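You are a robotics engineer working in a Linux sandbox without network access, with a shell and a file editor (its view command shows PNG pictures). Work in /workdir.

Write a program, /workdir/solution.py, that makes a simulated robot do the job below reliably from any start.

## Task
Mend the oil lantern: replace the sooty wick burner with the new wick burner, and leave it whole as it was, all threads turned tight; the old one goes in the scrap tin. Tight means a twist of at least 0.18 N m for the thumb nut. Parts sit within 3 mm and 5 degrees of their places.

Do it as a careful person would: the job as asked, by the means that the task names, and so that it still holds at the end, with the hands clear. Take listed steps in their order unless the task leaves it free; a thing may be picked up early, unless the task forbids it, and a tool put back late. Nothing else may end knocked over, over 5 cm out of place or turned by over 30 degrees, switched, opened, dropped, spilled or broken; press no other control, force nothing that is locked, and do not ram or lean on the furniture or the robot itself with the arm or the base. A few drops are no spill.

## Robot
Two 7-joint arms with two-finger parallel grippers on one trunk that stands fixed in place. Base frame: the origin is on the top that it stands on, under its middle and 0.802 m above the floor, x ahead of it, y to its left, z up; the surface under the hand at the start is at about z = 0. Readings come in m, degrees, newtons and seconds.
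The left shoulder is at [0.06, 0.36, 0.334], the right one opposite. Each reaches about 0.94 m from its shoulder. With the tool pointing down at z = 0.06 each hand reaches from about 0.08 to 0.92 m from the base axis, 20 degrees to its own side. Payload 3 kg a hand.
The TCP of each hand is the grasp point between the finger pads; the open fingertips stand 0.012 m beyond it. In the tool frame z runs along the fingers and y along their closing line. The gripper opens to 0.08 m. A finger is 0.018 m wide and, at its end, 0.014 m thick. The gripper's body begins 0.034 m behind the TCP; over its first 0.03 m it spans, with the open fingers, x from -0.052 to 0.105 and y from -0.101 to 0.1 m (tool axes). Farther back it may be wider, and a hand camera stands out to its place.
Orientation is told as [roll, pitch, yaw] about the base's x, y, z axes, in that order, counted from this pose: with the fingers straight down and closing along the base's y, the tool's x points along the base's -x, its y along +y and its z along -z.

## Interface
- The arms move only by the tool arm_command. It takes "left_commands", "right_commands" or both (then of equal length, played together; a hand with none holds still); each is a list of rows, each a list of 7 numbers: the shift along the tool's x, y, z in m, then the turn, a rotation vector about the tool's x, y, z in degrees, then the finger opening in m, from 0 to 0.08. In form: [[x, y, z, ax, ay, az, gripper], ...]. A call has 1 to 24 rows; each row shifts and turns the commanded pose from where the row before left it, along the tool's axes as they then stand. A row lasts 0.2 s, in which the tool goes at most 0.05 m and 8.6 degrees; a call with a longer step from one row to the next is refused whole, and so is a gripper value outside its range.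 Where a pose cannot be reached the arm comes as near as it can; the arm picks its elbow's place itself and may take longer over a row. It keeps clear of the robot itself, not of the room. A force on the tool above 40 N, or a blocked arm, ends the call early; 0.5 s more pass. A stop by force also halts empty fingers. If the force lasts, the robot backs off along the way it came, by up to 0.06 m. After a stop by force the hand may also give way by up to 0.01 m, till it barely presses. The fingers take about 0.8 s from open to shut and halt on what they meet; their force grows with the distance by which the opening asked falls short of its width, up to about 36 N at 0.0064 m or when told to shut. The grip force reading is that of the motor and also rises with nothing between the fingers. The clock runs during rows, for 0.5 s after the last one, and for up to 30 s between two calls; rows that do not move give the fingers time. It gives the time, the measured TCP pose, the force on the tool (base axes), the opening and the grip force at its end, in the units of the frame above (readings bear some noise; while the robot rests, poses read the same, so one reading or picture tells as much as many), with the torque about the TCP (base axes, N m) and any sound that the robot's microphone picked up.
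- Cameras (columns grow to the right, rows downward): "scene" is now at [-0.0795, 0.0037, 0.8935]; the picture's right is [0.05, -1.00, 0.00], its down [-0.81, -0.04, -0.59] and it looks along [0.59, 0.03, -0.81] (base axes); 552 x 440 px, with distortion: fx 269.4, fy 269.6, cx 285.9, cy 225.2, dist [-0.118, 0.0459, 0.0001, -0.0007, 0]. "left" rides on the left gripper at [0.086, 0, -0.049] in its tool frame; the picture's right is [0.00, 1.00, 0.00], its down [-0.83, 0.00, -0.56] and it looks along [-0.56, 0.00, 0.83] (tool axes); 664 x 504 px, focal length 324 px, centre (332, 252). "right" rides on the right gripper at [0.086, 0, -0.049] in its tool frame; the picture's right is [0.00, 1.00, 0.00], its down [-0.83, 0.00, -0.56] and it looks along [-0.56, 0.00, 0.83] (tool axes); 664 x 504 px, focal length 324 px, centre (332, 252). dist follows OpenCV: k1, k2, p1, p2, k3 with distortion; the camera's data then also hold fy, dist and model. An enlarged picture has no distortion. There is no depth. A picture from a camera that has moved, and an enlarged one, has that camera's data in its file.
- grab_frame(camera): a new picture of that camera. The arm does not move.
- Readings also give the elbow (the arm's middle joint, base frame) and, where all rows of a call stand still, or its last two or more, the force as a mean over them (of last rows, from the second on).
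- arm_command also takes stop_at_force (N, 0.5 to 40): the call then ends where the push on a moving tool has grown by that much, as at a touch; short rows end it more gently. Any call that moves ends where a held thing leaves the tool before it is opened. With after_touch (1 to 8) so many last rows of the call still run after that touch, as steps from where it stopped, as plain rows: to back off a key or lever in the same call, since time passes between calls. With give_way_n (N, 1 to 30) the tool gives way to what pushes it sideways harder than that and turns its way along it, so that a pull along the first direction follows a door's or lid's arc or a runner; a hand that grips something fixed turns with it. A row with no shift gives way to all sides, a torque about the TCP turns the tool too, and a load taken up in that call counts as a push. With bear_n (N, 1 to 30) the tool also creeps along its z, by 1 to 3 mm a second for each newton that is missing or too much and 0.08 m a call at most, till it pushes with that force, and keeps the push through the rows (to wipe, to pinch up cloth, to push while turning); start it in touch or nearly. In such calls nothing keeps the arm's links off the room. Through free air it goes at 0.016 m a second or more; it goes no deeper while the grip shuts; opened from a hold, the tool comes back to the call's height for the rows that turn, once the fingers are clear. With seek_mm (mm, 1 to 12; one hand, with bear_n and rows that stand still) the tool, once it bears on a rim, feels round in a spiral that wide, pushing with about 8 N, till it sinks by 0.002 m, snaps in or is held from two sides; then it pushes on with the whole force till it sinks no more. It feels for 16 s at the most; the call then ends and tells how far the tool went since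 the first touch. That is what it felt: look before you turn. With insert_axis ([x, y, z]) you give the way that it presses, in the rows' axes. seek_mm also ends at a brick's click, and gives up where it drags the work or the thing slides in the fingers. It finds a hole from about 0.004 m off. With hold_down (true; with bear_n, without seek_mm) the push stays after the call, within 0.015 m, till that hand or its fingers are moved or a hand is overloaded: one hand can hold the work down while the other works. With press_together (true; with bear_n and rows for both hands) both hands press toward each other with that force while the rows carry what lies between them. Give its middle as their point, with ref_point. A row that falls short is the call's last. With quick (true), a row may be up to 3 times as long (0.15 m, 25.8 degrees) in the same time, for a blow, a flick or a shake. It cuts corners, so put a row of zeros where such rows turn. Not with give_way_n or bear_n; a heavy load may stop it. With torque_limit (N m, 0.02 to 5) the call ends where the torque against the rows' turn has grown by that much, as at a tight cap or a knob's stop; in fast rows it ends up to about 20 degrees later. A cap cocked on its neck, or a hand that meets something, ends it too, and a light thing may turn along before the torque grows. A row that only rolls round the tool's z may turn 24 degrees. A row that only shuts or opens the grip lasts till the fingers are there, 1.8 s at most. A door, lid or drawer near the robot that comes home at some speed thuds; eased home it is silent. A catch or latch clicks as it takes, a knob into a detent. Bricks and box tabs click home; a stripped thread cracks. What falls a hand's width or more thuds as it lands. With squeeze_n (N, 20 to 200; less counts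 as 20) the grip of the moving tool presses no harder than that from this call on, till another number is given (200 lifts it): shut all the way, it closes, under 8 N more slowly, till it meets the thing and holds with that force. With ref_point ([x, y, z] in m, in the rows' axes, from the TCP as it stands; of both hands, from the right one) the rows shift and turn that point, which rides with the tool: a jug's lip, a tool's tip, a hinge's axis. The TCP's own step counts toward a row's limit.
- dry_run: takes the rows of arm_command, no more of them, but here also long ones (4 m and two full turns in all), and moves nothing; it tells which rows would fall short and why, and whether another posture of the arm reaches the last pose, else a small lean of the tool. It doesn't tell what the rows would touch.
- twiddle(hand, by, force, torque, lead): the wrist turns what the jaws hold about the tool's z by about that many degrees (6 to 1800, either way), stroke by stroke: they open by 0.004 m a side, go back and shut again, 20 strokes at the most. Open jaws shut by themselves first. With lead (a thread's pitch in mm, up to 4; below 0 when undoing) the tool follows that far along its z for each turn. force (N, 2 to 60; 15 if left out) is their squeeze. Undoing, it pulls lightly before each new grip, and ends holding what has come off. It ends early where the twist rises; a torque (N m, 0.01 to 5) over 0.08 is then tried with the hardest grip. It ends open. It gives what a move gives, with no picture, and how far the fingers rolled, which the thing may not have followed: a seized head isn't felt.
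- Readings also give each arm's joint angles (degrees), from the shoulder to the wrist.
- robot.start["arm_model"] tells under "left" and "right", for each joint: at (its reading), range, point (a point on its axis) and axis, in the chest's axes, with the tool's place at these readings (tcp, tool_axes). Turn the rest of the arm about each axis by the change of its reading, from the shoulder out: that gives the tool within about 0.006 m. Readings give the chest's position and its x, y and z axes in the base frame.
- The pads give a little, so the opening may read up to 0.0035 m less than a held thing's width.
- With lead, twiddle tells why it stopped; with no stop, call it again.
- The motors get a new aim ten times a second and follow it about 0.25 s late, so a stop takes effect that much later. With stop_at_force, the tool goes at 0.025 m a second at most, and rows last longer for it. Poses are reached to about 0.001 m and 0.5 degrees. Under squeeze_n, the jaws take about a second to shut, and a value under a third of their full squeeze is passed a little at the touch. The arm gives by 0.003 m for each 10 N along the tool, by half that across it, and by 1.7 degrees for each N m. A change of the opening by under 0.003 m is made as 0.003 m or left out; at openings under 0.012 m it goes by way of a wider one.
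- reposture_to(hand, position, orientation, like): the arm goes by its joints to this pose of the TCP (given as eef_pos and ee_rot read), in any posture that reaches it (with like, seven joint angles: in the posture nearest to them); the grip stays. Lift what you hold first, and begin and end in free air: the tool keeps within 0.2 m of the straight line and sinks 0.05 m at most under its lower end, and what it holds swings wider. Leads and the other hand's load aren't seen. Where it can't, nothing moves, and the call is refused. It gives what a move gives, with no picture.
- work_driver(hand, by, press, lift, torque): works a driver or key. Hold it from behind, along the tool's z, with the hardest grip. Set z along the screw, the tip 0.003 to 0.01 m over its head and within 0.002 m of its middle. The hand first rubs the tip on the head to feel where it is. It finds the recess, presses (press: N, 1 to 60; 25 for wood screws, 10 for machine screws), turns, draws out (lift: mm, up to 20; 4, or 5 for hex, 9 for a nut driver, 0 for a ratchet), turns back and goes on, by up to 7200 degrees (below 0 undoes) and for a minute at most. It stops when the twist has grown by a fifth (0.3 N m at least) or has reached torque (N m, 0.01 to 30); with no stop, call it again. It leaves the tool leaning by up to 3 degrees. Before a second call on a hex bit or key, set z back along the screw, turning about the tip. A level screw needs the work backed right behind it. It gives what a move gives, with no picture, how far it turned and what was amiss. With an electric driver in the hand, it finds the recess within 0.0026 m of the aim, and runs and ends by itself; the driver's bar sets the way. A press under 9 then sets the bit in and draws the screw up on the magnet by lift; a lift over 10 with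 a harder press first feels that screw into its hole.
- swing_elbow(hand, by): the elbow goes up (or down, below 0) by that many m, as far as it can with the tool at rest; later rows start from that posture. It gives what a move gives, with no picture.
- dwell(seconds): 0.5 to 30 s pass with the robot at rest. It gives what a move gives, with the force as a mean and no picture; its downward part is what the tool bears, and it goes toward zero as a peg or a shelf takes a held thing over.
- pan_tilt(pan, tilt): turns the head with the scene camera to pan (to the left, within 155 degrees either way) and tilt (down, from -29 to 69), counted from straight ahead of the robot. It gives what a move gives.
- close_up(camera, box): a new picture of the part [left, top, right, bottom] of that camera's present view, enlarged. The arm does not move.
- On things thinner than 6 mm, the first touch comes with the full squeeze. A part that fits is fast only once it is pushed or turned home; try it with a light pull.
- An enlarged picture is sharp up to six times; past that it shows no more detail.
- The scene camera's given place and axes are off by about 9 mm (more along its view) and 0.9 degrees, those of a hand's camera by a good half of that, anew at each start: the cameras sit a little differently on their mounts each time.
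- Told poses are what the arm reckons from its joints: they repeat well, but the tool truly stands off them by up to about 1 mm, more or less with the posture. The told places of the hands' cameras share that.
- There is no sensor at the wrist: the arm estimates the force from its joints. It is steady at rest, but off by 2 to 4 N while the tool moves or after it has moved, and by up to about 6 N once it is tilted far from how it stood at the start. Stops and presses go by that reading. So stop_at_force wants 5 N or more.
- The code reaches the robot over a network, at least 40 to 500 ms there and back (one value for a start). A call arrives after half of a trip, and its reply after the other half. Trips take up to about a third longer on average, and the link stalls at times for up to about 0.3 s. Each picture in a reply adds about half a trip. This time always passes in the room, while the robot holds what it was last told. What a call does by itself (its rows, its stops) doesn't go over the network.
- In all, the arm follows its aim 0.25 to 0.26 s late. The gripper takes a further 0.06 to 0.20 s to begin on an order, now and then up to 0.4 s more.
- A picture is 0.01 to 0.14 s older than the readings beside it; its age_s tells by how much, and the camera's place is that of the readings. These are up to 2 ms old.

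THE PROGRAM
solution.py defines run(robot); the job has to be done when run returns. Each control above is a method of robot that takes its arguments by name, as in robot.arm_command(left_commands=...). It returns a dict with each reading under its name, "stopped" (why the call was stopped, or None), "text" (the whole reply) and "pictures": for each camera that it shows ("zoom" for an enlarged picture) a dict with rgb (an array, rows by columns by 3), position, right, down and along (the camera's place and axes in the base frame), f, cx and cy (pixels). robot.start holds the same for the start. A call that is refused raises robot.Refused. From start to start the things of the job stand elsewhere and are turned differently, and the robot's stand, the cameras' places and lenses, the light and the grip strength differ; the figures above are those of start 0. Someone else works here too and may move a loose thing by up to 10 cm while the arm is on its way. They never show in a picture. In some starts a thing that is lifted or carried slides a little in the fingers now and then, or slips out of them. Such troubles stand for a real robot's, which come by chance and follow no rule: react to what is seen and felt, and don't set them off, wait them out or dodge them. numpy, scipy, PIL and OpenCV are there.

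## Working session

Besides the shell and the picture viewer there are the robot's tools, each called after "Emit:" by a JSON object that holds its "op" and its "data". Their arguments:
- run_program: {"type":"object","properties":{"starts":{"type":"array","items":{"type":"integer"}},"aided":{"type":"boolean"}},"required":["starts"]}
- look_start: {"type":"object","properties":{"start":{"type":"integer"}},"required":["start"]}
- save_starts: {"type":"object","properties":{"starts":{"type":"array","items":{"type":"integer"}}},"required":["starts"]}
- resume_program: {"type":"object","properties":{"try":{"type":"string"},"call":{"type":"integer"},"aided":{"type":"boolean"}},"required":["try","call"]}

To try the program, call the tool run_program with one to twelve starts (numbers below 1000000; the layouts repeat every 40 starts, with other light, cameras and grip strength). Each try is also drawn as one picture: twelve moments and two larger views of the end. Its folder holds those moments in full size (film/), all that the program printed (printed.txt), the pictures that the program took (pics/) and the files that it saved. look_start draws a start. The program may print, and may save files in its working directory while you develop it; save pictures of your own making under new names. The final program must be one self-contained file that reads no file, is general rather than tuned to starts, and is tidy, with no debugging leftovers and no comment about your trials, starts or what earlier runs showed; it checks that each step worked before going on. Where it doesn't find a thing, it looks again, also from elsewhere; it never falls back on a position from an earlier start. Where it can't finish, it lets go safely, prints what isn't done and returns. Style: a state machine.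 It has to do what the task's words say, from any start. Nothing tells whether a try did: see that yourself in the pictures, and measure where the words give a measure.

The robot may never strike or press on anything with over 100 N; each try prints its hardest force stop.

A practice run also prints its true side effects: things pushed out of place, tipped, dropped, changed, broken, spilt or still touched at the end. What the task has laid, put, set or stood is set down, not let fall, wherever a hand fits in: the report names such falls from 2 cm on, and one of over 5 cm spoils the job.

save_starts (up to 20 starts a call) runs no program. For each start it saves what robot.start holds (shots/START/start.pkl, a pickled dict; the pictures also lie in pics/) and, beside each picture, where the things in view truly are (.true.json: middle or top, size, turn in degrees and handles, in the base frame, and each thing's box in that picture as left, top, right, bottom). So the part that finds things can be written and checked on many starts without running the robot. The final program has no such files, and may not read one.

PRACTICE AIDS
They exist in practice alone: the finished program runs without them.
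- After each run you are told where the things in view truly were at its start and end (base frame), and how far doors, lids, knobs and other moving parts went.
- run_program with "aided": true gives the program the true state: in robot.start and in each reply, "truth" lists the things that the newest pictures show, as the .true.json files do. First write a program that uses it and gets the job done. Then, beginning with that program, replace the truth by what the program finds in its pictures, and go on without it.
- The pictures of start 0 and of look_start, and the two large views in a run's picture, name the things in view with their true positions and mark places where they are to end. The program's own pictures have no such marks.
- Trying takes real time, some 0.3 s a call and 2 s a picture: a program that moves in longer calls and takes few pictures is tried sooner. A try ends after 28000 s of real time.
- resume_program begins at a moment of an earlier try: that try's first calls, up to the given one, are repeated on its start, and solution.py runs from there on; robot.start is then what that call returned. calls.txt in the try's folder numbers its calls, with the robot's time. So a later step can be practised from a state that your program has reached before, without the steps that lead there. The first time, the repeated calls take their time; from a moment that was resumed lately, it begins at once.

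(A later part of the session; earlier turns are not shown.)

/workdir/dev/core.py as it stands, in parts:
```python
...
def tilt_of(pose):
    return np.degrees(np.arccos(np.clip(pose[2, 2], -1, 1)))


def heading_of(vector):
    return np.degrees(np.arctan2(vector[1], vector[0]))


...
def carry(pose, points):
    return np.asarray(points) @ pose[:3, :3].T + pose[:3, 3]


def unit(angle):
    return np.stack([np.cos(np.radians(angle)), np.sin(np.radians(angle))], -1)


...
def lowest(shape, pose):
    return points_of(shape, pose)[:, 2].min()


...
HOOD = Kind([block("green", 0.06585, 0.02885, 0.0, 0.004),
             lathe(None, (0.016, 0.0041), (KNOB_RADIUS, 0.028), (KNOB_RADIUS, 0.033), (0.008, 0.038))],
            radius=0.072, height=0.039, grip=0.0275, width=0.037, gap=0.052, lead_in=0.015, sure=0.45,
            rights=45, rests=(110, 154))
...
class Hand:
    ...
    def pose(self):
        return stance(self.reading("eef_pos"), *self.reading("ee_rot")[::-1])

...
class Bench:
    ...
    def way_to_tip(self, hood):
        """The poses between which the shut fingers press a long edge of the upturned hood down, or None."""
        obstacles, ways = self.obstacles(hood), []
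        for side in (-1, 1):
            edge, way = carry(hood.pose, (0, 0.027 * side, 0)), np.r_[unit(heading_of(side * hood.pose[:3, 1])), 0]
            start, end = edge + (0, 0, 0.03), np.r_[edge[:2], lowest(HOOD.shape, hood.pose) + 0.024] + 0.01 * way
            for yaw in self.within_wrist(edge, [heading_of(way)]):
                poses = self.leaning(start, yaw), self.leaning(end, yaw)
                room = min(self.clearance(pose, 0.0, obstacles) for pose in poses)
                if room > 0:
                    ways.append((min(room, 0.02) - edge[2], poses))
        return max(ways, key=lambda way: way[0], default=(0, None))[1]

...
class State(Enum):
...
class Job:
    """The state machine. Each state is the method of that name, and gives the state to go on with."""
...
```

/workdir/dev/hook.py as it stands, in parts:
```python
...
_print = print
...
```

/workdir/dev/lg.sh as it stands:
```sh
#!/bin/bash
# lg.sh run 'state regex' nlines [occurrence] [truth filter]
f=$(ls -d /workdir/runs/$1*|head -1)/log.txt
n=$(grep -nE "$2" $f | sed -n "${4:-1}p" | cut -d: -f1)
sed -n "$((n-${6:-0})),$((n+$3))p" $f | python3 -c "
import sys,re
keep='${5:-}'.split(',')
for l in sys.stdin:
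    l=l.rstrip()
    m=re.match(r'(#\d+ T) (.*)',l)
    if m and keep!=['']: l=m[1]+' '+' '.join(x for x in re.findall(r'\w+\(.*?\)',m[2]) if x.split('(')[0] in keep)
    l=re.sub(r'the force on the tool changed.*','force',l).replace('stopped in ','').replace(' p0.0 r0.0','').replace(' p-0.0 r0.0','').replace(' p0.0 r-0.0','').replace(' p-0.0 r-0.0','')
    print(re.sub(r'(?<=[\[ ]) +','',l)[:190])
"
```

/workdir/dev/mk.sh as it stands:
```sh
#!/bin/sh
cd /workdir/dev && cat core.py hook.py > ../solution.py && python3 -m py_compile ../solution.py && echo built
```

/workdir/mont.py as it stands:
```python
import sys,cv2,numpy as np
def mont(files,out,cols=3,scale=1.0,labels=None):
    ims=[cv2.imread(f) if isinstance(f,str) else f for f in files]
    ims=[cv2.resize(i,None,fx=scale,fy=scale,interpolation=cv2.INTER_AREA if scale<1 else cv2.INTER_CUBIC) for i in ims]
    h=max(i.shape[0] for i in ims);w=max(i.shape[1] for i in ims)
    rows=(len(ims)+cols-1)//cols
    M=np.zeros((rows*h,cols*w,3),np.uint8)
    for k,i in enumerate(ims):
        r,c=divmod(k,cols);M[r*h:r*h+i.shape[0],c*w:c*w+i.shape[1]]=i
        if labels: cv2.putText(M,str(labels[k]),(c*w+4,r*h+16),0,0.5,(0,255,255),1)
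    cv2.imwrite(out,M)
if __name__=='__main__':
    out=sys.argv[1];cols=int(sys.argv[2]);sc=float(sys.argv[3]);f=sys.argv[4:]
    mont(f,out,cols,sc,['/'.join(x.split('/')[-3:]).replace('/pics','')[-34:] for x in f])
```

```bash
cd /workdir/dev; N=5 python3 rc.py 041_start56 | cut -c1-160;  N=26 python3 rc.py 041_start58 041_start57 041_start55 041_start54 041_start53 | cut -c1-160
```

```text
--- 041_start56
   #243 PARK  J-0,17,10,115,-28,34,57  heard: thud, thud
TESTDROP hood True 0.05155301437626514
PARK: the hood slipped out of the fingers #244 at [704, -269, 238]
    [87] q0.08 15.4s tilt121 head-87 mid[ 661. -270. 180.] T hd(912,-292,-802 y-63)
    [89] q0.20 25.4s tilt106 head22 mid[385. -90. 32.] T hd(912,-292,-802 y-63)
--- 041_start58
   #242 PARK  J16,5,10,133,-13,28,31  heard: thud
TESTDROP hood True 0.08327171073979331
PARK: the hood slipped out of the fingers #244 at [572, -120, 238]
    [84] q0.89 14.2s tilt154 head13 mid[ 509. -128. 24.] T hd(506,-128,-16 y145 t154)
   RETRIEVE@251
   SHOVE@251
   FIND_LANTERN@260
    [89] q0.91 15.7s tilt154 head14 mid[ 509. -127. 25.] T hd(506,-128,-16 y145 t154)
   RETRIEVE@281
   SHOVE@281
   FIND_LANTERN@290
    [94] q0.90 18.6s tilt154 head11 mid[ 509. -128. 25.] T hd(506,-128,-16 y143 t154)
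   RETRIEVE@309
   SHOVE@309
   FIND_LANTERN@319
    [99] q0.82 19.1s tilt154 head-16 mid[ 524. -135. 25.] T hd(521,-134,-18 y147 t154)
   RETRIEVE@341
   SHOVE@341
   FIND_LANTERN@350
    [104] q0.79 16.2s tilt154 head-25 mid[498. -76. 25.] T hd(496,-75,-18 y138 t154)
   RETRIEVE@371
   SHOVE@371
   FIND_LANTERN@380
    [109] q0.84 18.1s tilt154 head3 mid[497. -79. 24.] T hd(495,-79,-16 y135 t154)
   RETRIEVE@402
   SHOVE@402
--- 041_start57
PARK: the first thumb nut slipped out of the fingers #122 at [685, -220, 84]
    [44] q0.88 5.3s tilt2 head-32 mid[ 685. -220. 18.] T n(686,-220,10 y97) n(618,-7,155 y57)
TESTDROP hood True 0.07358874145503197
PARK: the hood slipped out of the fingers #246 at [573, -118, 239]
    [85] q0.87 16.3s tilt154 head-174 mid[ 615. -178. 25.] T hd(618,-178,-18 y24 t154)
   RETRIEVE@253
   SHOVE@253
   FIND_LANTERN@263
    [90] q0.93 8.9s tilt154 head157 mid[ 616. -179. 25.] T hd(618,-180,-16 y25 t154)
   RETRIEVE@282
   SHOVE@282
   FIND_LANTERN@291
    [95] q0.94 14.2s tilt154 head152 mid[ 615. -177. 25.] T hd(618,-178,-16 y20 t154)
   RETRIEVE@310
   SHOVE@310
   FIND_LANTERN@319
    [100] q0.93 17.9s tilt154 head154 mid[ 615. -177. 25.] T hd(618,-178,-16 y23 t154)
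   RETRIEVE@340
   SHOVE@340
   FIND_LANTERN@349
    [105] q0.71 25.3s tilt154 head135 mid[ 605. -133. 24.] T hd(607,-135,-16 y3 t154)
   RETRIEVE@370
   SHOVE@370
   FIND_LANTERN@379
    [110] q0.75 17.0s tilt154 head133 mid[ 605. -133. 25.] T hd(607,-135,-16 y1 t154)
   RETRIEVE@400
--- 041_start55
   #248 PARK  J15,-0,5,139,-8,26,19  heard: thud
TESTDROP hood True 0.07627850353226284
PARK: the hood slipped out of the fingers #250 at [563, -176, 240]
    [85] q0.90 13.2s tilt154 head1 mid[ 602. -280. 24.] T hd(600,-280,-7 y-76 t154)
   RETRIEVE@257
   SHOVE@257
   FIND_LANTERN@266
    [90] q0.80 12.0s tilt109 head17 mid[ 595. -279. 30.] T hd(590,-280,-1 y-73 t110)
   RETRIEVE@285
   STAND_UP@292
    [92] q0.91 9.9s tilt0 head86 mid[ 588. -475. 35.] T hd(588,-474,10 y-149)
TESTDROP hood True 0.05748123450238579
FIT: the hood slipped out of the fingers #399 at [592, -146, 238]
    [112] q0.87 22.6s tilt16 head139 mid[ 699. -176. 42.] T hd(700,-177,10 y-130 t16)
   RETRIEVE@406
   STAND_UP@414
    [114] q0.93 9.0s tilt0 head-11 mid[ 596. -463. 35.] T hd(596,-462,10 y-116)
--- 041_start54
   #242 PARK  J12,14,2,121,-32,28,61  heard: thud
TESTDROP hood True 0.08845422517924653
PARK: the hood slipped out of the fingers #244 at [676, -224, 238]
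    [87] q0.62 17.8s tilt38 head-56 mid[ 733. -220. 47.] T hd(731,-218,10 y34 t38)
   RETRIEVE@251
   STAND_UP@258
    [89] q0.93 9.4s tilt0 head-26 mid[ 667. -429. 35.] T hd(668,-430,10 y-112)
TESTDROP hood True 0.059283271785203914
FIT: the hood slipped out of the fingers #364 at [706, -188, 239]
    [109] q0.80 22.2s tilt109 head156 mid[ 769. -245. 30.] T hd(774,-249,-1 y-114 t110)
   RETRIEVE@371
   STAND_UP@378
    [111] q0.77 14.6s tilt110 head-21 mid[ 672. -431. 30.] T hd(667,-430,-1 y68 t110)
   RETRIEVE@392
   STAND_UP@399
    [113] q0.94 14.8s tilt0 head9 mid[ 673. -425. 35.] T hd(673,-426,10 y-51)
--- 041_start53
TESTDROP hood True 0.0837133881244369
PARK: the hood slipped out of the fingers #244 at [550, -183, 239]
    [83] q0.67 18.6s tilt43 head-149 mid[ 512. -189. 47.] T hd(515,-187,10 y121 t43)
   RETRIEVE@251
   STAND_UP@258
    [85] q0.94 8.7s tilt0 head-71 mid[ 522. -477. 35.] T hd(522,-477,10 y61)
TESTDROP hood True 0.06413522982777953
FIT: the hood slipped out of the fingers #363 at [591, -164, 238]
    [105] q0.89 20.8s tilt154 head-3 mid[ 614. -255. 24.] T hd(612,-256,-16 y-52 t154)
   RETRIEVE@370
   SHOVE@370
   FIND_LANTERN@379
    [110] q0.92 19.2s tilt154 head-2 mid[ 615. -255. 24.] T hd(612,-255,-16 y-51 t154)
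   RETRIEVE@398
   SHOVE@398
   FIND_LANTERN@409
    [115] q0.86 12.9s tilt110 head5 mid[ 579. -278. 30.] T hd(574,-279,-1 y-85 t110)
   RETRIEVE@428
   STAND_UP@435
    [117] q0.94 9.8s tilt0 head-177 mid[ 554. -455. 35.] T hd(554,-455,10 y64)
```

```bash
cd /workdir/dev; ./lg.sh 041_start58 '== SHOVE' 10 1 hd 1 | cut -c1-170;  ./lg.sh 041_start57 '== SHOVE' 11 2 hd 1 | cut -c1-170; python3 ov.py 3 3 041_start58/84:0,84:1,84:2 >/dev/null
```

```text
== RETRIEVE hood t=540 call 251
== SHOVE hood t=540 call 251
#252 558s r 2r (628.4,-140.7,202.8) y160.1 p-0.1 r0.1 e[-0. -0.2 -0.3] [-0. -0.1 0. ] F[-1.1 -2. -2.3] Tz-0.09 w0.0/0 J1,20,22,113,-10,49,-132
#253 562s r 18r (485.7,-152.6,203.0) y60.8 e[-0.1 0.3 -0.6] [0.1 -0.2 -0.3] F[-1.2 -2.1 -1.8] Tz-0.11 w0.0/0 J9,-1,18,142,0,39,-35
#254 564s r 6r (485.7,-152.6,128.3) y60.8 e[0.4 0.5 0. ] [0.2 0.1 0.2] F[-2.2 -1. -1.6] Tz-0.04 w0.0/0 J9,9,16,142,-5,29,-31
#255 568s r 17r (485.7,-152.6,68.3) y60.8 e[-0.1 -0.6 0. ] [0.1 0.1 0.2] F[-1.9 -1.6 -1.1] Tz-0.03 w0.0/0 J11,19,13,142,-12,21,-27 stop8
#256 571s r 14r (480.8,-161.3,32.5) y60.8 e[4.3 3.4 22.9] [-0.3 -0.1 -0.3] F[0.2 -3.3 1. ] Tz-0.06 w0.0/0 J12,21,11,142,-13,18,-25 stop10 row 8 : force
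#257 573s r 6r (485.7,-152.6,68.3) y60.8 e[3. 4.6 -0.6] [-0.3 -0.1 -0.3] F[-1.6 -0.9 -1.2] Tz-0.07 w0.0/0 J12,19,12,141,-12,20,-25
#258 575s r 5r (485.7,-152.6,68.3) y60.8 e[0.1 0.2 -0.4] [0.2 0.1 0.2] F[-2.4 -0.9 -1.3] Tz-0.08 w0.0/0 J11,19,13,142,-12,20,-27
#259 578s r 8r (485.8,-152.5,203.0) y60.9 p0.1 r0.1 e[0.4 -0.2 0. ] [0.1 0. 0.1] F[-1. -1.4 -1.9] Tz-0.04 w0.0/0 J8,-1,18,141,1,40,-36
== NEXT_TASK hood t=578 call 259
#260 580s r 2r (486.0,-152.6,203.0) y60.9 p0.1 r0.1 e[0.2 -0.1 -0.2] [0.1 0. 0.1] F[-1.1 -1.6 -1.9] Tz-0.04 w52.2/52 J8,-1,18,141,1,40,-36
== RETRIEVE hood t=551 call 282
== SHOVE hood t=551 call 282
#283 562s r 2r (673.3,-227.0,203.1) y136.9 e[-0.1 0.1 -0.1] [-0.1 -0. 0.2] F[-0.6 -0.2 -1. ] Tz0.04 w0.0/0 J15,22,-3,109,1,50,-125
#284 564s r 8r (634.1,-207.3,203.0) y109.2 e[0.2 -0.4 0.4] [0.2 -0. -0.2] F[1.8 -0.2 -0.8] Tz-0.08 w0.0/0 J20,17,-5,117,2,47,-96
#285 566s r 6r (634.1,-207.3,128.5) y109.2 e[-0.1 0.2 0. ] [-0.3 -0. -0.1] F[0.4 1.8 -1.7] Tz-0.1 w0.0/0 J21,24,-6,118,4,38,-97
#286 570s r 17r (634.1,-207.3,68.5) y109.2 e[-0.4 -0.2 -0.4] [-0.3 -0. -0.1] F[0.4 -0.2 -1.1] Tz-0.03 w0.0/0 J20,32,-5,117,5,31,-98 stop8
#287 572s r 14r (637.4,-216.8,32.7) y109.2 e[-2. 4.2 22.4] [0.1 -0.1 0.2] F[0.8 0.1 -0.6] Tz0.01 w0.0/0 J19,33,-5,116,5,31,-98 stop10 row 8 : force
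#288 573s r 6r (634.1,-207.3,68.4) y109.2 e[-2.3 5.8 0.2] [0. -0.1 0.2] F[0.4 0.2 -2.3] Tz-0.13 w0.0/0 J20,32,-5,117,5,32,-97
#289 575s r 5r (634.2,-207.4,68.5) y109.2 e[-0.3 -0.7 -0.3] [0. -0.1 0.2] F[-0.3 1.4 -1.1] Tz-0.09 w0.0/0 J20,32,-5,117,5,32,-98
#290 577s r 8r (634.1,-207.7,203.0) y109.2 p-0.0 r0.1 e[-0.4 -0.2 -0.2] [0. -0.1 0.1] F[-0.7 -0.4 -2.9] Tz-0.07 w0.0/0 J20,17,-5,116,2,47,-96
== NEXT_TASK hood t=577 call 290
#291 578s r 2r (633.9,-207.8,202.9) y109.2 p-0.1 r0.2 e[-0.2 0. -0.2] [0. -0. 0.] F[-0.3 0.2 -2.5] Tz-0.05 w51.9/52 J20,17,-5,116,2,47,-96
== FIND_LANTERN hood t=578 call 291
```

View /workdir/v/m1.png

```text
read_image /workdir/v/m1.png failed: ret.returncode=1, ret.stderr=b'convert: the picture is 11952x3024 pixels; each side may be at most 4096\n'
```

```bash
cd /workdir/dev; python3 - <<'EOF'
s=open('core.py').read()
def rep(a,b,n=1):
    global s
    assert s.count(a)==n,(a,s.count(a))
    s=s.replace(a,b)
rep('''            edge, way = carry(hood.pose, (0, 0.027 * side, 0)), np.r_[unit(heading_of(side * hood.pose[:3, 1])), 0]
            start, end = edge + (0, 0, 0.03), np.r_[edge[:2], lowest(HOOD.shape, hood.pose) + 0.024] + 0.01 * way
''','''            edge, way = carry(hood.pose, (0, 0.025 * side, 0)), np.r_[unit(heading_of(side * hood.pose[:3, 1])), -1]
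            start = edge + (0, 0, 0.021)
            end = start + way * (start[2] - lowest(HOOD.shape, hood.pose) - 0.022)
''')
rep("press a long edge of the upturned hood down, or None.","press a long edge of the upturned hood down and out, or None.")
open('core.py','w').write(s)
EOF
cat res.py; cat > stop1.py <<'EOF'

_su = Job.stand_up
def _su2(s): return State.DONE
Job.stand_up = _su2
MAX_VISITS = 5
EOF
python3 res.py 041_start58 251 stop1.py
```

```text
# res.py run call [extra.py]: build a solution.py that goes on from the snapshot at that call
import sys,glob,pickle,base64,py_compile
run=sorted(glob.glob(f'/workdir/runs/{sys.argv[1]}*'))[0]
d=pickle.load(open(run+'/snaps.pkl','rb'))[int(sys.argv[2])]
t=open('/workdir/dev/core.py').read()+open('/workdir/dev/hook.py').read()
t+=f"\nimport base64\n_RESUME=_pk.loads(base64.b64decode({base64.b64encode(pickle.dumps(d))!r}))\n"
if len(sys.argv)>3: t+=open(sys.argv[3]).read()
open('/workdir/solution.py','w').write(t);py_compile.compile('/workdir/solution.py',doraise=True);print('built',d['state'])
built shove
```

Emit:
{"op": "resume_program", "data": {"try": "041_start58", "call": 251, "aided": true}}

```text
start 58: the program ran to its end; ended at 658 s after 37 calls; force stops 0; side effects: lantern hood is still touched; picture: runs/042_start58/film.png
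truly, at the start (base frame, m): lantern base middle [0.6, -0.04, 0.088], turned 97.0 degrees; new wick burner middle [0.631, -0.43, 0.033], turned -162.0 degrees; glass chimney middle [0.6, -0.04, 0.1], turned 97.0 degrees; lantern hood middle [0.6, -0.04, 0.17], turned 97.0 degrees; thumb nut middle [0.606, -0.092, 0.163], turned 97.0 degrees; thumb nut middle [0.594, 0.011, 0.163], turned 97.0 degrees; sooty wick burner middle [0.6, -0.04, 0.073], turned 97.0 degrees; scrap tin top [0.594, 0.162, 0.014], turned 91.0 degrees; scrap tin middle [0.594, 0.162, 0.025], turned 91.0 degrees; grey work board middle [0.584, -0.168, 0.01], turned 91.0 degrees; lantern leaflet middle [0.261, -0.172, 0.133], turned 86.0 degrees
truly, at the end (base frame, m): lantern base middle [0.595, -0.041, 0.088], turned 97.0 degrees; new wick burner middle [0.63, -0.43, 0.033], turned -162.0 degrees; glass chimney middle [0.596, -0.041, 0.1], turned 96.0 degrees; lantern hood middle [0.508, -0.133, 0.221], turned 142.0 degrees; thumb nut middle [0.712, -0.258, 0.018], turned 65.0 degrees; thumb nut middle [0.713, -0.337, 0.018], turned 56.0 degrees; sooty wick burner middle [0.595, -0.041, 0.073], turned 97.0 degrees; scrap tin top [0.594, 0.162, 0.014], turned 91.0 degrees; grey work board middle [0.584, -0.168, 0.01], turned 91.0 degrees; lantern leaflet middle [0.261, -0.172, 0.133], turned 86.0 degrees; scrap tin middle [0.594, 0.162, 0.025], turned 91.0 degrees
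```

```bash
cd /workdir/dev; ./lg.sh 042_start58 '== SHOVE' 60 1 hd,L 1 | cut -c1-150 | grep -v "203.0\|420.0" | tail -32
```

```text
#5 558s r 15r (472.3,-176.6,30.5) y60.8 e[0.2 0.2 -0. ] [-0.1 0.2 0.1] F[-1.8 0.3 -2.4] Tz-0.02 w0.0/0 J12,23,9,144,-15,14,-25 stop10
#6 560s r 9r (486.6,-150.9,59.9) y60.8 e[0.2 -0.4 0.2] [-0.1 -0.4 -0.1] F[-2.3 -1.5 -0.6] Tz-0.07 w0.0/0 J12,20,12,141,-13,19,-26
== NEXT_TASK hood t=563 call 7
#8 565s r 2r (486.5,-151.4,202.8) y60.7 p-0.4 r-0.1 e[-0.1 0.2 0.3] [0.3 -0. -0. ] F[-2. -1.1 -1.6] Tz-0.11 w52.2/52 J8,-1,18,141,1,39,-36
== FIND_LANTERN hood t=565 call 8
#10 T L(595,-41,10 y97) hd(501,-143,-1 y142 t110)
#12 T L(595,-41,10 y97) hd(501,-143,-1 y142 t110)
#14 T L(595,-41,10 y97) hd(501,-143,-1 y142 t110)
 [0] find_lantern.search [10, 12, 14] (595.3,-41.5,10.0) y96.9 q0.64 6.0s
#16 T L(595,-41,10 y97) hd(501,-143,-1 y142 t110)
#18 T L(595,-41,10 y97) hd(501,-143,-1 y142 t110)
#20 T L(595,-41,10 y97) hd(501,-143,-1 y142 t110)
 [1] <genexpr>.fit [16, 18, 20] (594.9,-41.3,10.0) y97.0 q0.69 0.1s
 [2] <genexpr>.fit [16, 18, 20] (594.9,-41.3,10.0) y-83.0 q0.69 0.1s
== NEXT_TASK hood t=596 call 20
#21 601s r 17r (687.8,-200.3,266.4) y90.4 e[-0.2 -0.3 -0.6] [-0.1 -0.1 -0. ] F[-2. -1.7 -2.8] Tz-0.1 w52.2/52 J-22,26,42,100,-20,61,-64
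#22 605s r 17r (720.0,-360.0,330.0) y-0.0 e[0.4 -0. -0.5] [0.1 -0.1 -0.1] F[-0.9 -1.5 -0.5] Tz-0.13 w52.2/52 J-21,22,24,92,-10,68,6
#23 reposture_to {'hand': 'right', 'position': [0.72, -0.36, 0.33], 'orientation': [0, 0, 0], 'like': [0, 24, 0, 88, 0, 68, 0]} J[1.6, 19.8, -1.8, 91.
== HUNT hood t=607 call 23
#26 T L(595,-41,10 y97) hd(501,-143,-1 y142 t110)
#28 T L(595,-41,10 y97) hd(501,-143,-1 y142 t110)
#30 T L(595,-41,10 y97) hd(501,-143,-1 y142 t110)
 [3] see_fallen.fit [26, 28, 30] (595.3,-44.1,153.5) y97.0 q0.02 0.0s tilt0 head0 mid[595. -44. 178.]
 [4] see_fallen.locate [26, 28, 30] (489.5,-157.6,38.9) y142.4 p-0.0 r109.5 q0.82 8.9s tilt109 head52 mid[504. -139. 31.]
== RETRIEVE hood t=623 call 30
#32 640s r 7r (513.2,-126.9,107.9) y52.4 p15.0 r-0.0 e[0.3 -0.6 -0.3] [-0.1 0.1 0.1] F[-2.7 -1.1 -1.7] Tz-0.03 w52.2/52 J36,21,-7,125,-5,48,-20
#33 643s r 10r (513.2,-126.8,78.0) y52.4 p15.0 r-0.0 e[0.4 -0.3 -0.2] [0. 0.1 0.1] F[-3.9 -1.7 0.3] Tz0.1 w52.2/52 J35,25,-7,125,-4,45,-20 stop8
#34 646s r 14r (505.3,-137.1,29.7) y52.4 p15.0 r0.0 e[0.2 -0.1 0.1] [-0.1 -0.1 -0.3] F[-2.1 -1.2 -1.6] Tz-0.02 w52.2/52 J35,30,-7,126,-5,38,-19 stop8
#35 648s r 2r (505.4,-137.1,29.8) y52.3 p15.0 r-0.1 e[0.1 0. 0.2] [-0. -0.1 -0.2] F[-2. -1.1 -1.7] Tz-0.03 w37.1/0 J35,30,-7,126,-5,38,-19 sque200
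#36 653s r 21r (513.2,-126.9,78.1) y52.3 p15.0 r-0.1 e[-0.2 -0. -0.2] [-0.1 -0.1 -0.3] F[-1.7 -2.1 -1.6] Tz-0.16 w37.1/0 J35,25,-6,125,-5,44,-19 stop1
#37 658s r 19r (513.1,-126.8,218.5) y52.3 p14.9 r-0.3 e[-0.5 0. -0.1] [-0.1 -0. -0.1] F[-2.2 -2.1 -2.9] Tz-0.14 w37.1/0 J35,9,-6,123,-6,62,-20
== NEXT_TASK hood t=658 call 37
```

```bash
cd /workdir/dev; cat > stop1.py <<'EOF'

def _rt2(s): 
    _print('tilt', tilt_of(s.tasks[0].thing.pose))
    return State.SHOVE if tilt_of(s.tasks[0].thing.pose) > 130 else State.DONE
Job.retrieve = _rt2
MAX_VISITS = 4
EOF
python3 res.py 041_start57 253 stop1.py
```

```text
built shove
```

Emit:
{"op": "resume_program", "data": {"try": "041_start57", "call": 253, "aided": true}}

```text
start 57: the program ran to its end; ended at 536 s after 28 calls; force stops 0; side effects: none; picture: runs/043_start57/film.png
truly, at the start (base frame, m): lantern base middle [0.592, -0.049, 0.088], turned 59.0 degrees; new wick burner middle [0.592, -0.282, 0.033], turned 27.0 degrees; glass chimney middle [0.592, -0.049, 0.1], turned 59.0 degrees; lantern hood middle [0.592, -0.049, 0.17], turned 59.0 degrees; thumb nut middle [0.566, -0.094, 0.163], turned 59.0 degrees; thumb nut middle [0.619, -0.005, 0.163], turned 59.0 degrees; sooty wick burner middle [0.592, -0.049, 0.073], turned 59.0 degrees; scrap tin top [0.599, 0.23, 0.014], turned 89.0 degrees; scrap tin middle [0.599, 0.23, 0.025], turned 89.0 degrees; grey work board middle [0.581, -0.1, 0.01], turned 89.0 degrees
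truly, at the end (base frame, m): lantern base middle [0.591, -0.047, 0.088], turned 60.0 degrees; new wick burner middle [0.592, -0.282, 0.033], turned 27.0 degrees; glass chimney middle [0.591, -0.046, 0.1], turned 59.0 degrees; lantern hood middle [0.621, -0.195, 0.032], turned 22.0 degrees; thumb nut middle [0.686, -0.22, 0.018], turned 97.0 degrees; thumb nut middle [0.485, -0.208, 0.018], turned 74.0 degrees; sooty wick burner middle [0.591, -0.046, 0.073], turned 60.0 degrees; scrap tin top [0.599, 0.23, 0.014], turned 89.0 degrees; grey work board middle [0.581, -0.1, 0.01], turned 89.0 degrees
tilt 109.27733714815636
```

```bash
cd /workdir/dev; python3 res.py 041_start53 370 stop1.py
```

```text
built shove
```

Emit:
{"op": "resume_program", "data": {"try": "041_start53", "call": 370, "aided": true}}

```text
start 53: the program ran to its end; ended at 838 s after 27 calls; force stops 0; side effects: none; picture: runs/044_start53/film.png
truly, at the start (base frame, m): lantern base middle [0.575, -0.103, 0.088], turned 113.0 degrees; new wick burner middle [0.68, -0.431, 0.033], turned 169.0 degrees; glass chimney middle [0.575, -0.103, 0.1], turned 113.0 degrees; lantern hood middle [0.575, -0.103, 0.17], turned 113.0 degrees; thumb nut middle [0.596, -0.151, 0.163], turned 113.0 degrees; thumb nut middle [0.555, -0.055, 0.163], turned 113.0 degrees; sooty wick burner middle [0.575, -0.103, 0.073], turned 113.0 degrees; scrap tin top [0.608, 0.176, 0.014], turned 90.0 degrees; scrap tin middle [0.608, 0.176, 0.025], turned 90.0 degrees; lantern leaflet middle [0.274, -0.144, 0.133], turned 84.0 degrees; grey work board middle [0.592, -0.154, 0.01], turned 90.0 degrees
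truly, at the end (base frame, m): lantern base middle [0.574, -0.103, 0.088], turned 114.0 degrees; new wick burner middle [0.574, -0.103, 0.073], turned -65.0 degrees; glass chimney middle [0.574, -0.102, 0.1], turned 114.0 degrees; lantern hood middle [0.605, -0.266, 0.032], turned -52.0 degrees; thumb nut middle [0.508, 0.078, 0.018], turned 111.0 degrees; thumb nut middle [0.678, 0.058, 0.018], turned 129.0 degrees; sooty wick burner middle [0.609, 0.179, 0.037], turned 35.0 degrees; scrap tin top [0.608, 0.176, 0.014], turned 90.0 degrees; grey work board middle [0.592, -0.153, 0.01], turned 90.0 degrees; lantern leaflet middle [0.274, -0.144, 0.133], turned 84.0 degrees
tilt 109.26405656163176
```

```bash
cd /workdir/dev; ./lg.sh 041_start57 'chimney does not stand' 14 1 ch 5 | cut -c1-150 | grep -v " r [0-9]*r "; ./mk.sh
```

```text
 [156] see_standing.search [686] (489.5,122.8,10.0) y0.0 q0.36 0.0s
#689 T ch(483,220,10 y80)
 [157] see_standing.search [689] (458.8,177.6,10.0) y0.0 q0.04 0.0s
!!!! PICK_UP: the chimney does not stand where it should
== NEXT_TASK chimney t=1774 call 689
== HUNT chimney t=1776 call 690
#692 T ch(483,220,10 y80)
#694 T ch(483,220,10 y80)
#696 T ch(483,220,10 y80)
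 [158] see_fallen.fit [692, 694, 696] (591.0,-42.2,60.1) y59.5 q0.06 0.1s tilt0 head0 mid[591. -42. 110.]
 [159] see_fallen.locate [692, 694, 696] (482.1,220.6,12.0) y98.8 p-0.7 r0.8 q0.36 17.0s tilt1 head-34 mid[483. 220. 62.]
== PICK_UP chimney t=1789 call 696
#698 T ch(483,220,10 y80)
built
```

Emit:
{"op": "run_program", "data": {"starts": [59,60,61,62,63,64,65,66,67,68,69,70], "aided": true}}

```text
start 59: the program ran to its end; ended at 1272 s after 699 calls; force stops 0; side effects: none; picture: runs/045_start59/film.png
truly, at the start (base frame, m): lantern base middle [0.686, -0.18, 0.088], turned 127.0 degrees; new wick burner middle [0.51, -0.067, 0.033], turned 135.0 degrees; glass chimney middle [0.686, -0.18, 0.1], turned 127.0 degrees; lantern hood middle [0.686, -0.18, 0.17], turned 127.0 degrees; thumb nut middle [0.718, -0.221, 0.163], turned 127.0 degrees; thumb nut middle [0.655, -0.138, 0.163], turned 127.0 degrees; sooty wick burner middle [0.686, -0.18, 0.073], turned 127.0 degrees; scrap tin top [0.594, 0.191, 0.014], turned 91.0 degrees; lantern leaflet middle [0.25, -0.131, 0.133], turned 97.0 degrees; grey work board middle [0.584, -0.139, 0.01], turned 91.0 degrees; tea towel middle [0.252, -0.579, 0.023], its own corners [[0.359, -0.589, 0.003], [0.296, -0.486, 0.004], [0.296, -0.55, 0.061], [0.124, -0.734, 0.008]], 23% lying open; scrap tin middle [0.594, 0.191, 0.025], turned 91.0 degrees
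truly, at the end (base frame, m): lantern base middle [0.676, -0.176, 0.088], turned 132.0 degrees; new wick burner middle [0.676, -0.176, 0.073], turned 90.0 degrees; glass chimney middle [0.676, -0.175, 0.1], turned 128.0 degrees; lantern hood middle [0.676, -0.177, 0.17], turned 132.0 degrees; thumb nut middle [0.711, -0.214, 0.163], turned -65.0 degrees; thumb nut middle [0.641, -0.137, 0.163], turned 177.0 degrees; sooty wick burner middle [0.596, 0.194, 0.037], turned 146.0 degrees; scrap tin top [0.594, 0.191, 0.014], turned 91.0 degrees; lantern leaflet middle [0.25, -0.131, 0.133], turned 97.0 degrees
PICK_UP: the chimney has been moved
The lantern is mended.

start 60: the program ran to its end; ended at 1261 s after 653 calls; force stops 0; side effects: none; picture: runs/045_start60/film.png
truly, at the start (base frame, m): lantern base middle [0.621, -0.141, 0.088], turned 83.0 degrees; new wick burner middle [0.746, -0.181, 0.033], turned -141.0 degrees; glass chimney middle [0.621, -0.141, 0.1], turned 83.0 degrees; lantern hood middle [0.621, -0.141, 0.17], turned 83.0 degrees; thumb nut middle [0.615, -0.192, 0.163], turned 83.0 degrees; thumb nut middle [0.627, -0.089, 0.163], turned 83.0 degrees; sooty wick burner middle [0.621, -0.141, 0.073], turned 83.0 degrees; scrap tin top [0.656, 0.158, 0.014], turned 90.0 degrees; lantern leaflet middle [0.314, -0.137, 0.133], turned 87.0 degrees; scrap tin middle [0.656, 0.158, 0.025], turned 90.0 degrees; tea towel middle [0.302, -0.529, 0.023], its own corners [[0.409, -0.539, 0.003], [0.346, -0.436, 0.004], [0.346, -0.5, 0.061], [0.174, -0.684, 0.008]], 23% lying open; grey work board middle [0.64, -0.172, 0.01], turned 90.0 degrees
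truly, at the end (base frame, m): lantern base middle [0.623, -0.143, 0.088], turned 76.0 degrees; new wick burner middle [0.623, -0.143, 0.073], turned -95.0 degrees; glass chimney middle [0.624, -0.143, 0.1], turned 65.0 degrees; lantern hood middle [0.622, -0.144, 0.17], turned 76.0 degrees; thumb nut middle [0.611, -0.194, 0.163], turned -37.0 degrees; thumb nut middle [0.636, -0.093, 0.163], turned 172.0 degrees; sooty wick burner middle [0.659, 0.163, 0.037], turned 35.0 degrees; scrap tin top [0.656, 0.158, 0.014], turned 90.0 degrees; lantern leaflet middle [0.314, -0.137, 0.133], turned 87.0 degrees
The lantern is mended.

start 61: the program ran to its end; ended at 1387 s after 728 calls; force stops 0; side effects: none; picture: runs/045_start61/film.png
truly, at the start (base frame, m): lantern base middle [0.571, -0.088, 0.088], turned 63.0 degrees; new wick burner middle [0.555, -0.344, 0.033], turned 34.0 degrees; glass chimney middle [0.571, -0.088, 0.1], turned 63.0 degrees; lantern hood middle [0.571, -0.088, 0.17], turned 63.0 degrees; thumb nut middle [0.548, -0.135, 0.163], turned 63.0 degrees; thumb nut middle [0.594, -0.042, 0.163], turned 63.0 degrees; sooty wick burner middle [0.571, -0.088, 0.073], turned 63.0 degrees; scrap tin top [0.599, 0.182, 0.014], turned 91.0 degrees; scrap tin middle [0.599, 0.182, 0.025], turned 91.0 degrees; grey work board middle [0.588, -0.148, 0.01], turned 91.0 degrees
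truly, at the end (base frame, m): lantern base middle [0.569, -0.086, 0.088], turned 65.0 degrees; new wick burner middle [0.568, -0.086, 0.073], turned 63.0 degrees; glass chimney middle [0.568, -0.086, 0.1], turned 65.0 degrees; lantern hood middle [0.568, -0.086, 0.17], turned 66.0 degrees; thumb nut middle [0.547, -0.133, 0.163], turned 127.0 degrees; thumb nut middle [0.591, -0.038, 0.163], turned 74.0 degrees; sooty wick burner middle [0.603, 0.185, 0.037], turned 36.0 degrees; scrap tin top [0.6, 0.182, 0.014], turned 91.0 degrees
PICK_UP: the second thumb nut does not stand where it should
The lantern is mended.

start 62: the program ran to its end; ended at 1290 s after 694 calls; force stops 0; side effects: none; picture: runs/045_start62/film.png
truly, at the start (base frame, m): lantern base middle [0.601, -0.071, 0.088], turned 122.0 degrees; new wick burner middle [0.685, -0.211, 0.033], turned -5.0 degrees; glass chimney middle [0.601, -0.071, 0.1], turned 122.0 degrees; lantern hood middle [0.601, -0.071, 0.17], turned 122.0 degrees; thumb nut middle [0.628, -0.116, 0.163], turned 122.0 degrees; thumb nut middle [0.574, -0.027, 0.163], turned 122.0 degrees; sooty wick burner middle [0.601, -0.071, 0.073], turned 122.0 degrees; scrap tin top [0.648, 0.223, 0.014], turned 90.0 degrees; scrap tin middle [0.648, 0.223, 0.025], turned 90.0 degrees; lantern leaflet middle [0.296, -0.174, 0.133], turned 92.0 degrees; grey work board middle [0.633, -0.107, 0.01], turned 90.0 degrees
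truly, at the end (base frame, m): lantern base middle [0.6, -0.063, 0.088], turned 119.0 degrees; new wick burner middle [0.599, -0.062, 0.073], turned -35.0 degrees; glass chimney middle [0.6, -0.062, 0.1], turned 119.0 degrees; lantern hood middle [0.599, -0.062, 0.17], turned 119.0 degrees; thumb nut middle [0.625, -0.108, 0.163], turned -170.0 degrees; thumb nut middle [0.574, -0.017, 0.163], turned -177.0 degrees; sooty wick burner middle [0.658, 0.231, 0.037], turned 146.0 degrees; scrap tin top [0.648, 0.223, 0.014], turned 90.0 degrees; lantern leaflet middle [0.296, -0.174, 0.133], turned 92.0 degrees
PICK_UP: the new burner does not stand where it should
The lantern is mended.

start 63: the program ran to its end; ended at 1211 s after 654 calls; force stops 0; side effects: none; picture: runs/045_start63/film.png
truly, at the start (base frame, m): lantern base middle [0.576, -0.031, 0.088], turned 91.0 degrees; new wick burner middle [0.751, -0.352, 0.033], turned 56.0 degrees; glass chimney middle [0.576, -0.031, 0.1], turned 91.0 degrees; lantern hood middle [0.576, -0.031, 0.17], turned 91.0 degrees; thumb nut middle [0.577, -0.083, 0.163], turned 91.0 degrees; thumb nut middle [0.575, 0.021, 0.163], turned 91.0 degrees; sooty wick burner middle [0.576, -0.031, 0.073], turned 91.0 degrees; scrap tin top [0.645, 0.199, 0.014], turned 90.0 degrees; scrap tin middle [0.645, 0.199, 0.025], turned 90.0 degrees; grey work board middle [0.631, -0.131, 0.01], turned 90.0 degrees
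truly, at the end (base frame, m): lantern base middle [0.573, -0.028, 0.088], turned 91.0 degrees; new wick burner middle [0.572, -0.028, 0.073], turned 141.0 degrees; glass chimney middle [0.572, -0.028, 0.1], turned 91.0 degrees; lantern hood middle [0.572, -0.028, 0.17], turned 91.0 degrees; thumb nut middle [0.574, -0.08, 0.163], turned 154.0 degrees; thumb nut middle [0.572, 0.024, 0.163], turned 142.0 degrees; sooty wick burner middle [0.651, 0.206, 0.037], turned 35.0 degrees; scrap tin top [0.645, 0.199, 0.014], turned 90.0 degrees; lantern leaflet middle [0.292, -0.189, 0.133], turned 80.0 degrees
The lantern is mended.

start 64: the program ran to its end; ended at 1690 s after 768 calls; force stops 0; side effects: none; picture: runs/045_start64/film.png
truly, at the start (base frame, m): lantern base middle [0.735, -0.226, 0.088], turned 56.0 degrees; new wick burner middle [0.575, -0.33, 0.033], turned 126.0 degrees; glass chimney middle [0.735, -0.226, 0.1], turned 56.0 degrees; lantern hood middle [0.735, -0.226, 0.17], turned 56.0 degrees; thumb nut middle [0.706, -0.269, 0.163], turned 56.0 degrees; thumb nut middle [0.764, -0.183, 0.163], turned 56.0 degrees; sooty wick burner middle [0.735, -0.226, 0.073], turned 56.0 degrees; scrap tin top [0.654, 0.143, 0.014], turned 90.0 degrees; scrap tin middle [0.654, 0.143, 0.025], turned 90.0 degrees; lantern leaflet middle [0.31, -0.171, 0.133], turned 95.0 degrees
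truly, at the end (base frame, m): lantern base middle [0.757, -0.279, 0.088], turned 42.0 degrees; new wick burner middle [0.756, -0.279, 0.073], turned 129.0 degrees; glass chimney middle [0.756, -0.279, 0.1], turned 41.0 degrees; lantern hood middle [0.756, -0.279, 0.17], turned 42.0 degrees; thumb nut middle [0.718, -0.313, 0.163], turned -74.0 degrees; thumb nut middle [0.796, -0.244, 0.163], turned 101.0 degrees; sooty wick burner middle [0.657, 0.146, 0.037], turned 35.0 degrees; scrap tin top [0.654, 0.143, 0.014], turned 90.0 degrees; lantern leaflet middle [0.31, -0.171, 0.133], turned 95.0 degrees
SCREW_DOWN: the lantern is not where it was
The lantern is mended.

start 65: the program ran to its end; ended at 1186 s after 677 calls; force stops 0; side effects: none; picture: runs/045_start65/film.png
truly, at the start (base frame, m): lantern base middle [0.73, -0.161, 0.088], turned 61.0 degrees; new wick burner middle [0.606, -0.161, 0.033], turned 168.0 degrees; glass chimney middle [0.73, -0.161, 0.1], turned 61.0 degrees; lantern hood middle [0.73, -0.161, 0.17], turned 61.0 degrees; thumb nut middle [0.705, -0.207, 0.163], turned 61.0 degrees; thumb nut middle [0.755, -0.116, 0.163], turned 61.0 degrees; sooty wick burner middle [0.73, -0.161, 0.073], turned 61.0 degrees; scrap tin top [0.642, 0.228, 0.014], turned 90.0 degrees; lantern leaflet middle [0.314, -0.171, 0.133], turned 86.0 degrees; scrap tin middle [0.642, 0.228, 0.025], turned 90.0 degrees
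truly, at the end (base frame, m): lantern base middle [0.731, -0.158, 0.088], turned 61.0 degrees; new wick burner middle [0.73, -0.159, 0.073], turned 174.0 degrees; glass chimney middle [0.731, -0.158, 0.1], turned 61.0 degrees; lantern hood middle [0.73, -0.158, 0.17], turned 62.0 degrees; thumb nut middle [0.706, -0.204, 0.163], turned 93.0 degrees; thumb nut middle [0.756, -0.113, 0.163], turned 134.0 degrees; sooty wick burner middle [0.651, 0.236, 0.037], turned 36.0 degrees; scrap tin top [0.642, 0.228, 0.014], turned 90.0 degrees; lantern leaflet middle [0.314, -0.171, 0.133], turned 86.0 degrees
The lantern is mended.

start 66: the program ran to its end; ended at 1441 s after 792 calls; force stops 0; side effects: none; picture: runs/045_start66/film.png
truly, at the start (base frame, m): lantern base middle [0.505, -0.155, 0.088], turned 34.0 degrees; new wick burner middle [0.718, -0.321, 0.033], turned -168.0 degrees; glass chimney middle [0.505, -0.155, 0.1], turned 34.0 degrees; lantern hood middle [0.505, -0.155, 0.17], turned 34.0 degrees; thumb nut middle [0.462, -0.184, 0.163], turned 34.0 degrees; thumb nut middle [0.548, -0.126, 0.163], turned 34.0 degrees; sooty wick burner middle [0.505, -0.155, 0.073], turned 34.0 degrees; scrap tin top [0.596, 0.171, 0.014], turned 91.0 degrees; scrap tin middle [0.596, 0.171, 0.025], turned 91.0 degrees; lantern leaflet middle [0.263, -0.202, 0.133], turned 84.0 degrees
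truly, at the end (base frame, m): lantern base middle [0.506, -0.153, 0.088], turned 35.0 degrees; new wick burner middle [0.506, -0.154, 0.073], turned -134.0 degrees; glass chimney middle [0.507, -0.153, 0.1], turned 34.0 degrees; lantern hood middle [0.507, -0.153, 0.17], turned 35.0 degrees; thumb nut middle [0.464, -0.183, 0.163], turned 37.0 degrees; thumb nut middle [0.549, -0.123, 0.163], turned 100.0 degrees; sooty wick burner middle [0.597, 0.172, 0.037], turned 36.0 degrees; scrap tin top [0.597, 0.171, 0.014], turned 91.0 degrees; lantern leaflet middle [0.263, -0.202, 0.133], turned 84.0 degrees
FIT: the first thumb nut slipped out of the fingers
PICK_UP: the hand was stopped on its way
PICK_UP: the hand was stopped on its way
STAND_UP: the first thumb nut slipped out of the fingers
FIT: the first thumb nut slipped out of the fingers
FIT: the first thumb nut slipped out of the fingers
PICK_UP: the first thumb nut slipped out of the fingers
The lantern is mended.

start 67: the program ran to its end; ended at 1428 s after 706 calls; force stops 0; side effects: none; picture: runs/045_start67/film.png
truly, at the start (base frame, m): lantern base middle [0.537, -0.085, 0.088], turned 50.0 degrees; new wick burner middle [0.642, -0.42, 0.033], turned 125.0 degrees; glass chimney middle [0.537, -0.085, 0.1], turned 50.0 degrees; lantern hood middle [0.537, -0.085, 0.17], turned 50.0 degrees; thumb nut middle [0.504, -0.125, 0.163], turned 50.0 degrees; thumb nut middle [0.57, -0.045, 0.163], turned 50.0 degrees; sooty wick burner middle [0.537, -0.085, 0.073], turned 50.0 degrees; scrap tin top [0.593, 0.168, 0.014], turned 90.0 degrees; scrap tin middle [0.593, 0.168, 0.025], turned 90.0 degrees; lantern leaflet middle [0.27, -0.117, 0.133], turned 90.0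 degrees; grey work board middle [0.581, -0.162, 0.01], turned 90.0 degrees
truly, at the end (base frame, m): lantern base middle [0.537, -0.082, 0.088], turned 52.0 degrees; new wick burner middle [0.537, -0.082, 0.073], turned -163.0 degrees; glass chimney middle [0.537, -0.082, 0.1], turned 52.0 degrees; lantern hood middle [0.536, -0.082, 0.17], turned 52.0 degrees; thumb nut middle [0.504, -0.123, 0.163], turned 116.0 degrees; thumb nut middle [0.569, -0.042, 0.163], turned 111.0 degrees; sooty wick burner middle [0.594, 0.169, 0.037], turned 35.0 degrees; scrap tin top [0.593, 0.168, 0.014], turned 90.0 degrees; lantern leaflet middle [0.27, -0.117, 0.133], turned 90.0 degrees
The lantern is mended.

start 68: the program ran to its end; ended at 1710 s after 849 calls; force stops 0; side effects: none; picture: runs/045_start68/film.png
truly, at the start (base frame, m): lantern base middle [0.58, -0.097, 0.088], turned 144.0 degrees; new wick burner middle [0.693, -0.448, 0.033], turned -143.0 degrees; glass chimney middle [0.58, -0.097, 0.1], turned 144.0 degrees; lantern hood middle [0.58, -0.097, 0.17], turned 144.0 degrees; thumb nut middle [0.623, -0.128, 0.163], turned 144.0 degrees; thumb nut middle [0.538, -0.067, 0.163], turned 144.0 degrees; sooty wick burner middle [0.58, -0.097, 0.073], turned 144.0 degrees; scrap tin top [0.605, 0.16, 0.014], turned 90.0 degrees; lantern leaflet middle [0.26, -0.136, 0.133], turned 91.0 degrees; scrap tin middle [0.605, 0.16, 0.025], turned 90.0 degrees; grey work board middle [0.59, -0.17, 0.01], turned 90.0 degrees
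truly, at the end (base frame, m): lantern base middle [0.64, -0.064, 0.088], turned 130.0 degrees; new wick burner middle [0.64, -0.064, 0.073], turned -111.0 degrees; glass chimney middle [0.641, -0.063, 0.1], turned 128.0 degrees; lantern hood middle [0.64, -0.065, 0.17], turned 130.0 degrees; thumb nut middle [0.673, -0.104, 0.163], turned -171.0 degrees; thumb nut middle [0.607, -0.024, 0.163], turned -113.0 degrees; sooty wick burner middle [0.607, 0.162, 0.037], turned 146.0 degrees; scrap tin top [0.605, 0.16, 0.014], turned 90.0 degrees; lantern leaflet middle [0.26, -0.136, 0.133], turned 91.0 degrees
PARK: the second thumb nut slipped out of the fingers
TIGHTEN: the lantern has turned farther than the wrist can follow
TIGHTEN: the lantern is not where it was
The lantern is mended.

start 69: the program ran to its end; ended at 1213 s after 690 calls; force stops 0; side effects: none; picture: runs/045_start69/film.png
truly, at the start (base frame, m): lantern base middle [0.645, -0.071, 0.088], turned 135.0 degrees; new wick burner middle [0.659, -0.303, 0.033], turned -180.0 degrees; glass chimney middle [0.645, -0.071, 0.1], turned 135.0 degrees; lantern hood middle [0.645, -0.071, 0.17], turned 135.0 degrees; thumb nut middle [0.682, -0.108, 0.163], turned 135.0 degrees; thumb nut middle [0.609, -0.034, 0.163], turned 135.0 degrees; sooty wick burner middle [0.645, -0.071, 0.073], turned 135.0 degrees; scrap tin top [0.652, 0.182, 0.014], turned 90.0 degrees; grey work board middle [0.639, -0.148, 0.01], turned 90.0 degrees; scrap tin middle [0.652, 0.182, 0.025], turned 90.0 degrees
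truly, at the end (base frame, m): lantern base middle [0.635, -0.074, 0.088], turned 143.0 degrees; new wick burner middle [0.635, -0.074, 0.073], turned -170.0 degrees; glass chimney middle [0.635, -0.074, 0.1], turned 143.0 degrees; lantern hood middle [0.635, -0.073, 0.17], turned 143.0 degrees; thumb nut middle [0.676, -0.105, 0.163], turned 41.0 degrees; thumb nut middle [0.593, -0.043, 0.163], turned 8.0 degrees; sooty wick burner middle [0.659, 0.188, 0.037], turned 147.0 degrees; scrap tin top [0.652, 0.182, 0.014], turned 90.0 degrees; lantern leaflet middle [0.29, -0.107, 0.133], turned 98.0 degrees
PICK_UP: the hood does not stand where it should
The lantern is mended.

start 70: the program ran to its end; ended at 1265 s after 702 calls; force stops 0; side effects: none; picture: runs/045_start70/film.png
truly, at the start (base frame, m): lantern base middle [0.7, -0.098, 0.088], turned 54.0 degrees; new wick burner middle [0.713, -0.38, 0.033], turned 47.0 degrees; glass chimney middle [0.7, -0.098, 0.1], turned 54.0 degrees; lantern hood middle [0.7, -0.098, 0.17], turned 54.0 degrees; thumb nut middle [0.669, -0.139, 0.163], turned 54.0 degrees; thumb nut middle [0.73, -0.056, 0.163], turned 54.0 degrees; sooty wick burner middle [0.7, -0.098, 0.073], turned 54.0 degrees; scrap tin top [0.654, 0.221, 0.014], turned 90.0 degrees; scrap tin middle [0.654, 0.221, 0.025], turned 90.0 degrees; grey work board middle [0.639, -0.109, 0.01], turned 90.0 degrees
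truly, at the end (base frame, m): lantern base middle [0.702, -0.095, 0.088], turned 51.0 degrees; new wick burner middle [0.701, -0.095, 0.073], turned 105.0 degrees; glass chimney middle [0.701, -0.094, 0.1], turned 51.0 degrees; lantern hood middle [0.703, -0.095, 0.17], turned 51.0 degrees; thumb nut middle [0.669, -0.135, 0.163], turned 113.0 degrees; thumb nut middle [0.734, -0.054, 0.163], turned 106.0 degrees; sooty wick burner middle [0.66, 0.228, 0.037], turned 45.0 degrees; scrap tin top [0.654, 0.221, 0.014], turned 90.0 degrees
The lantern is mended.
```

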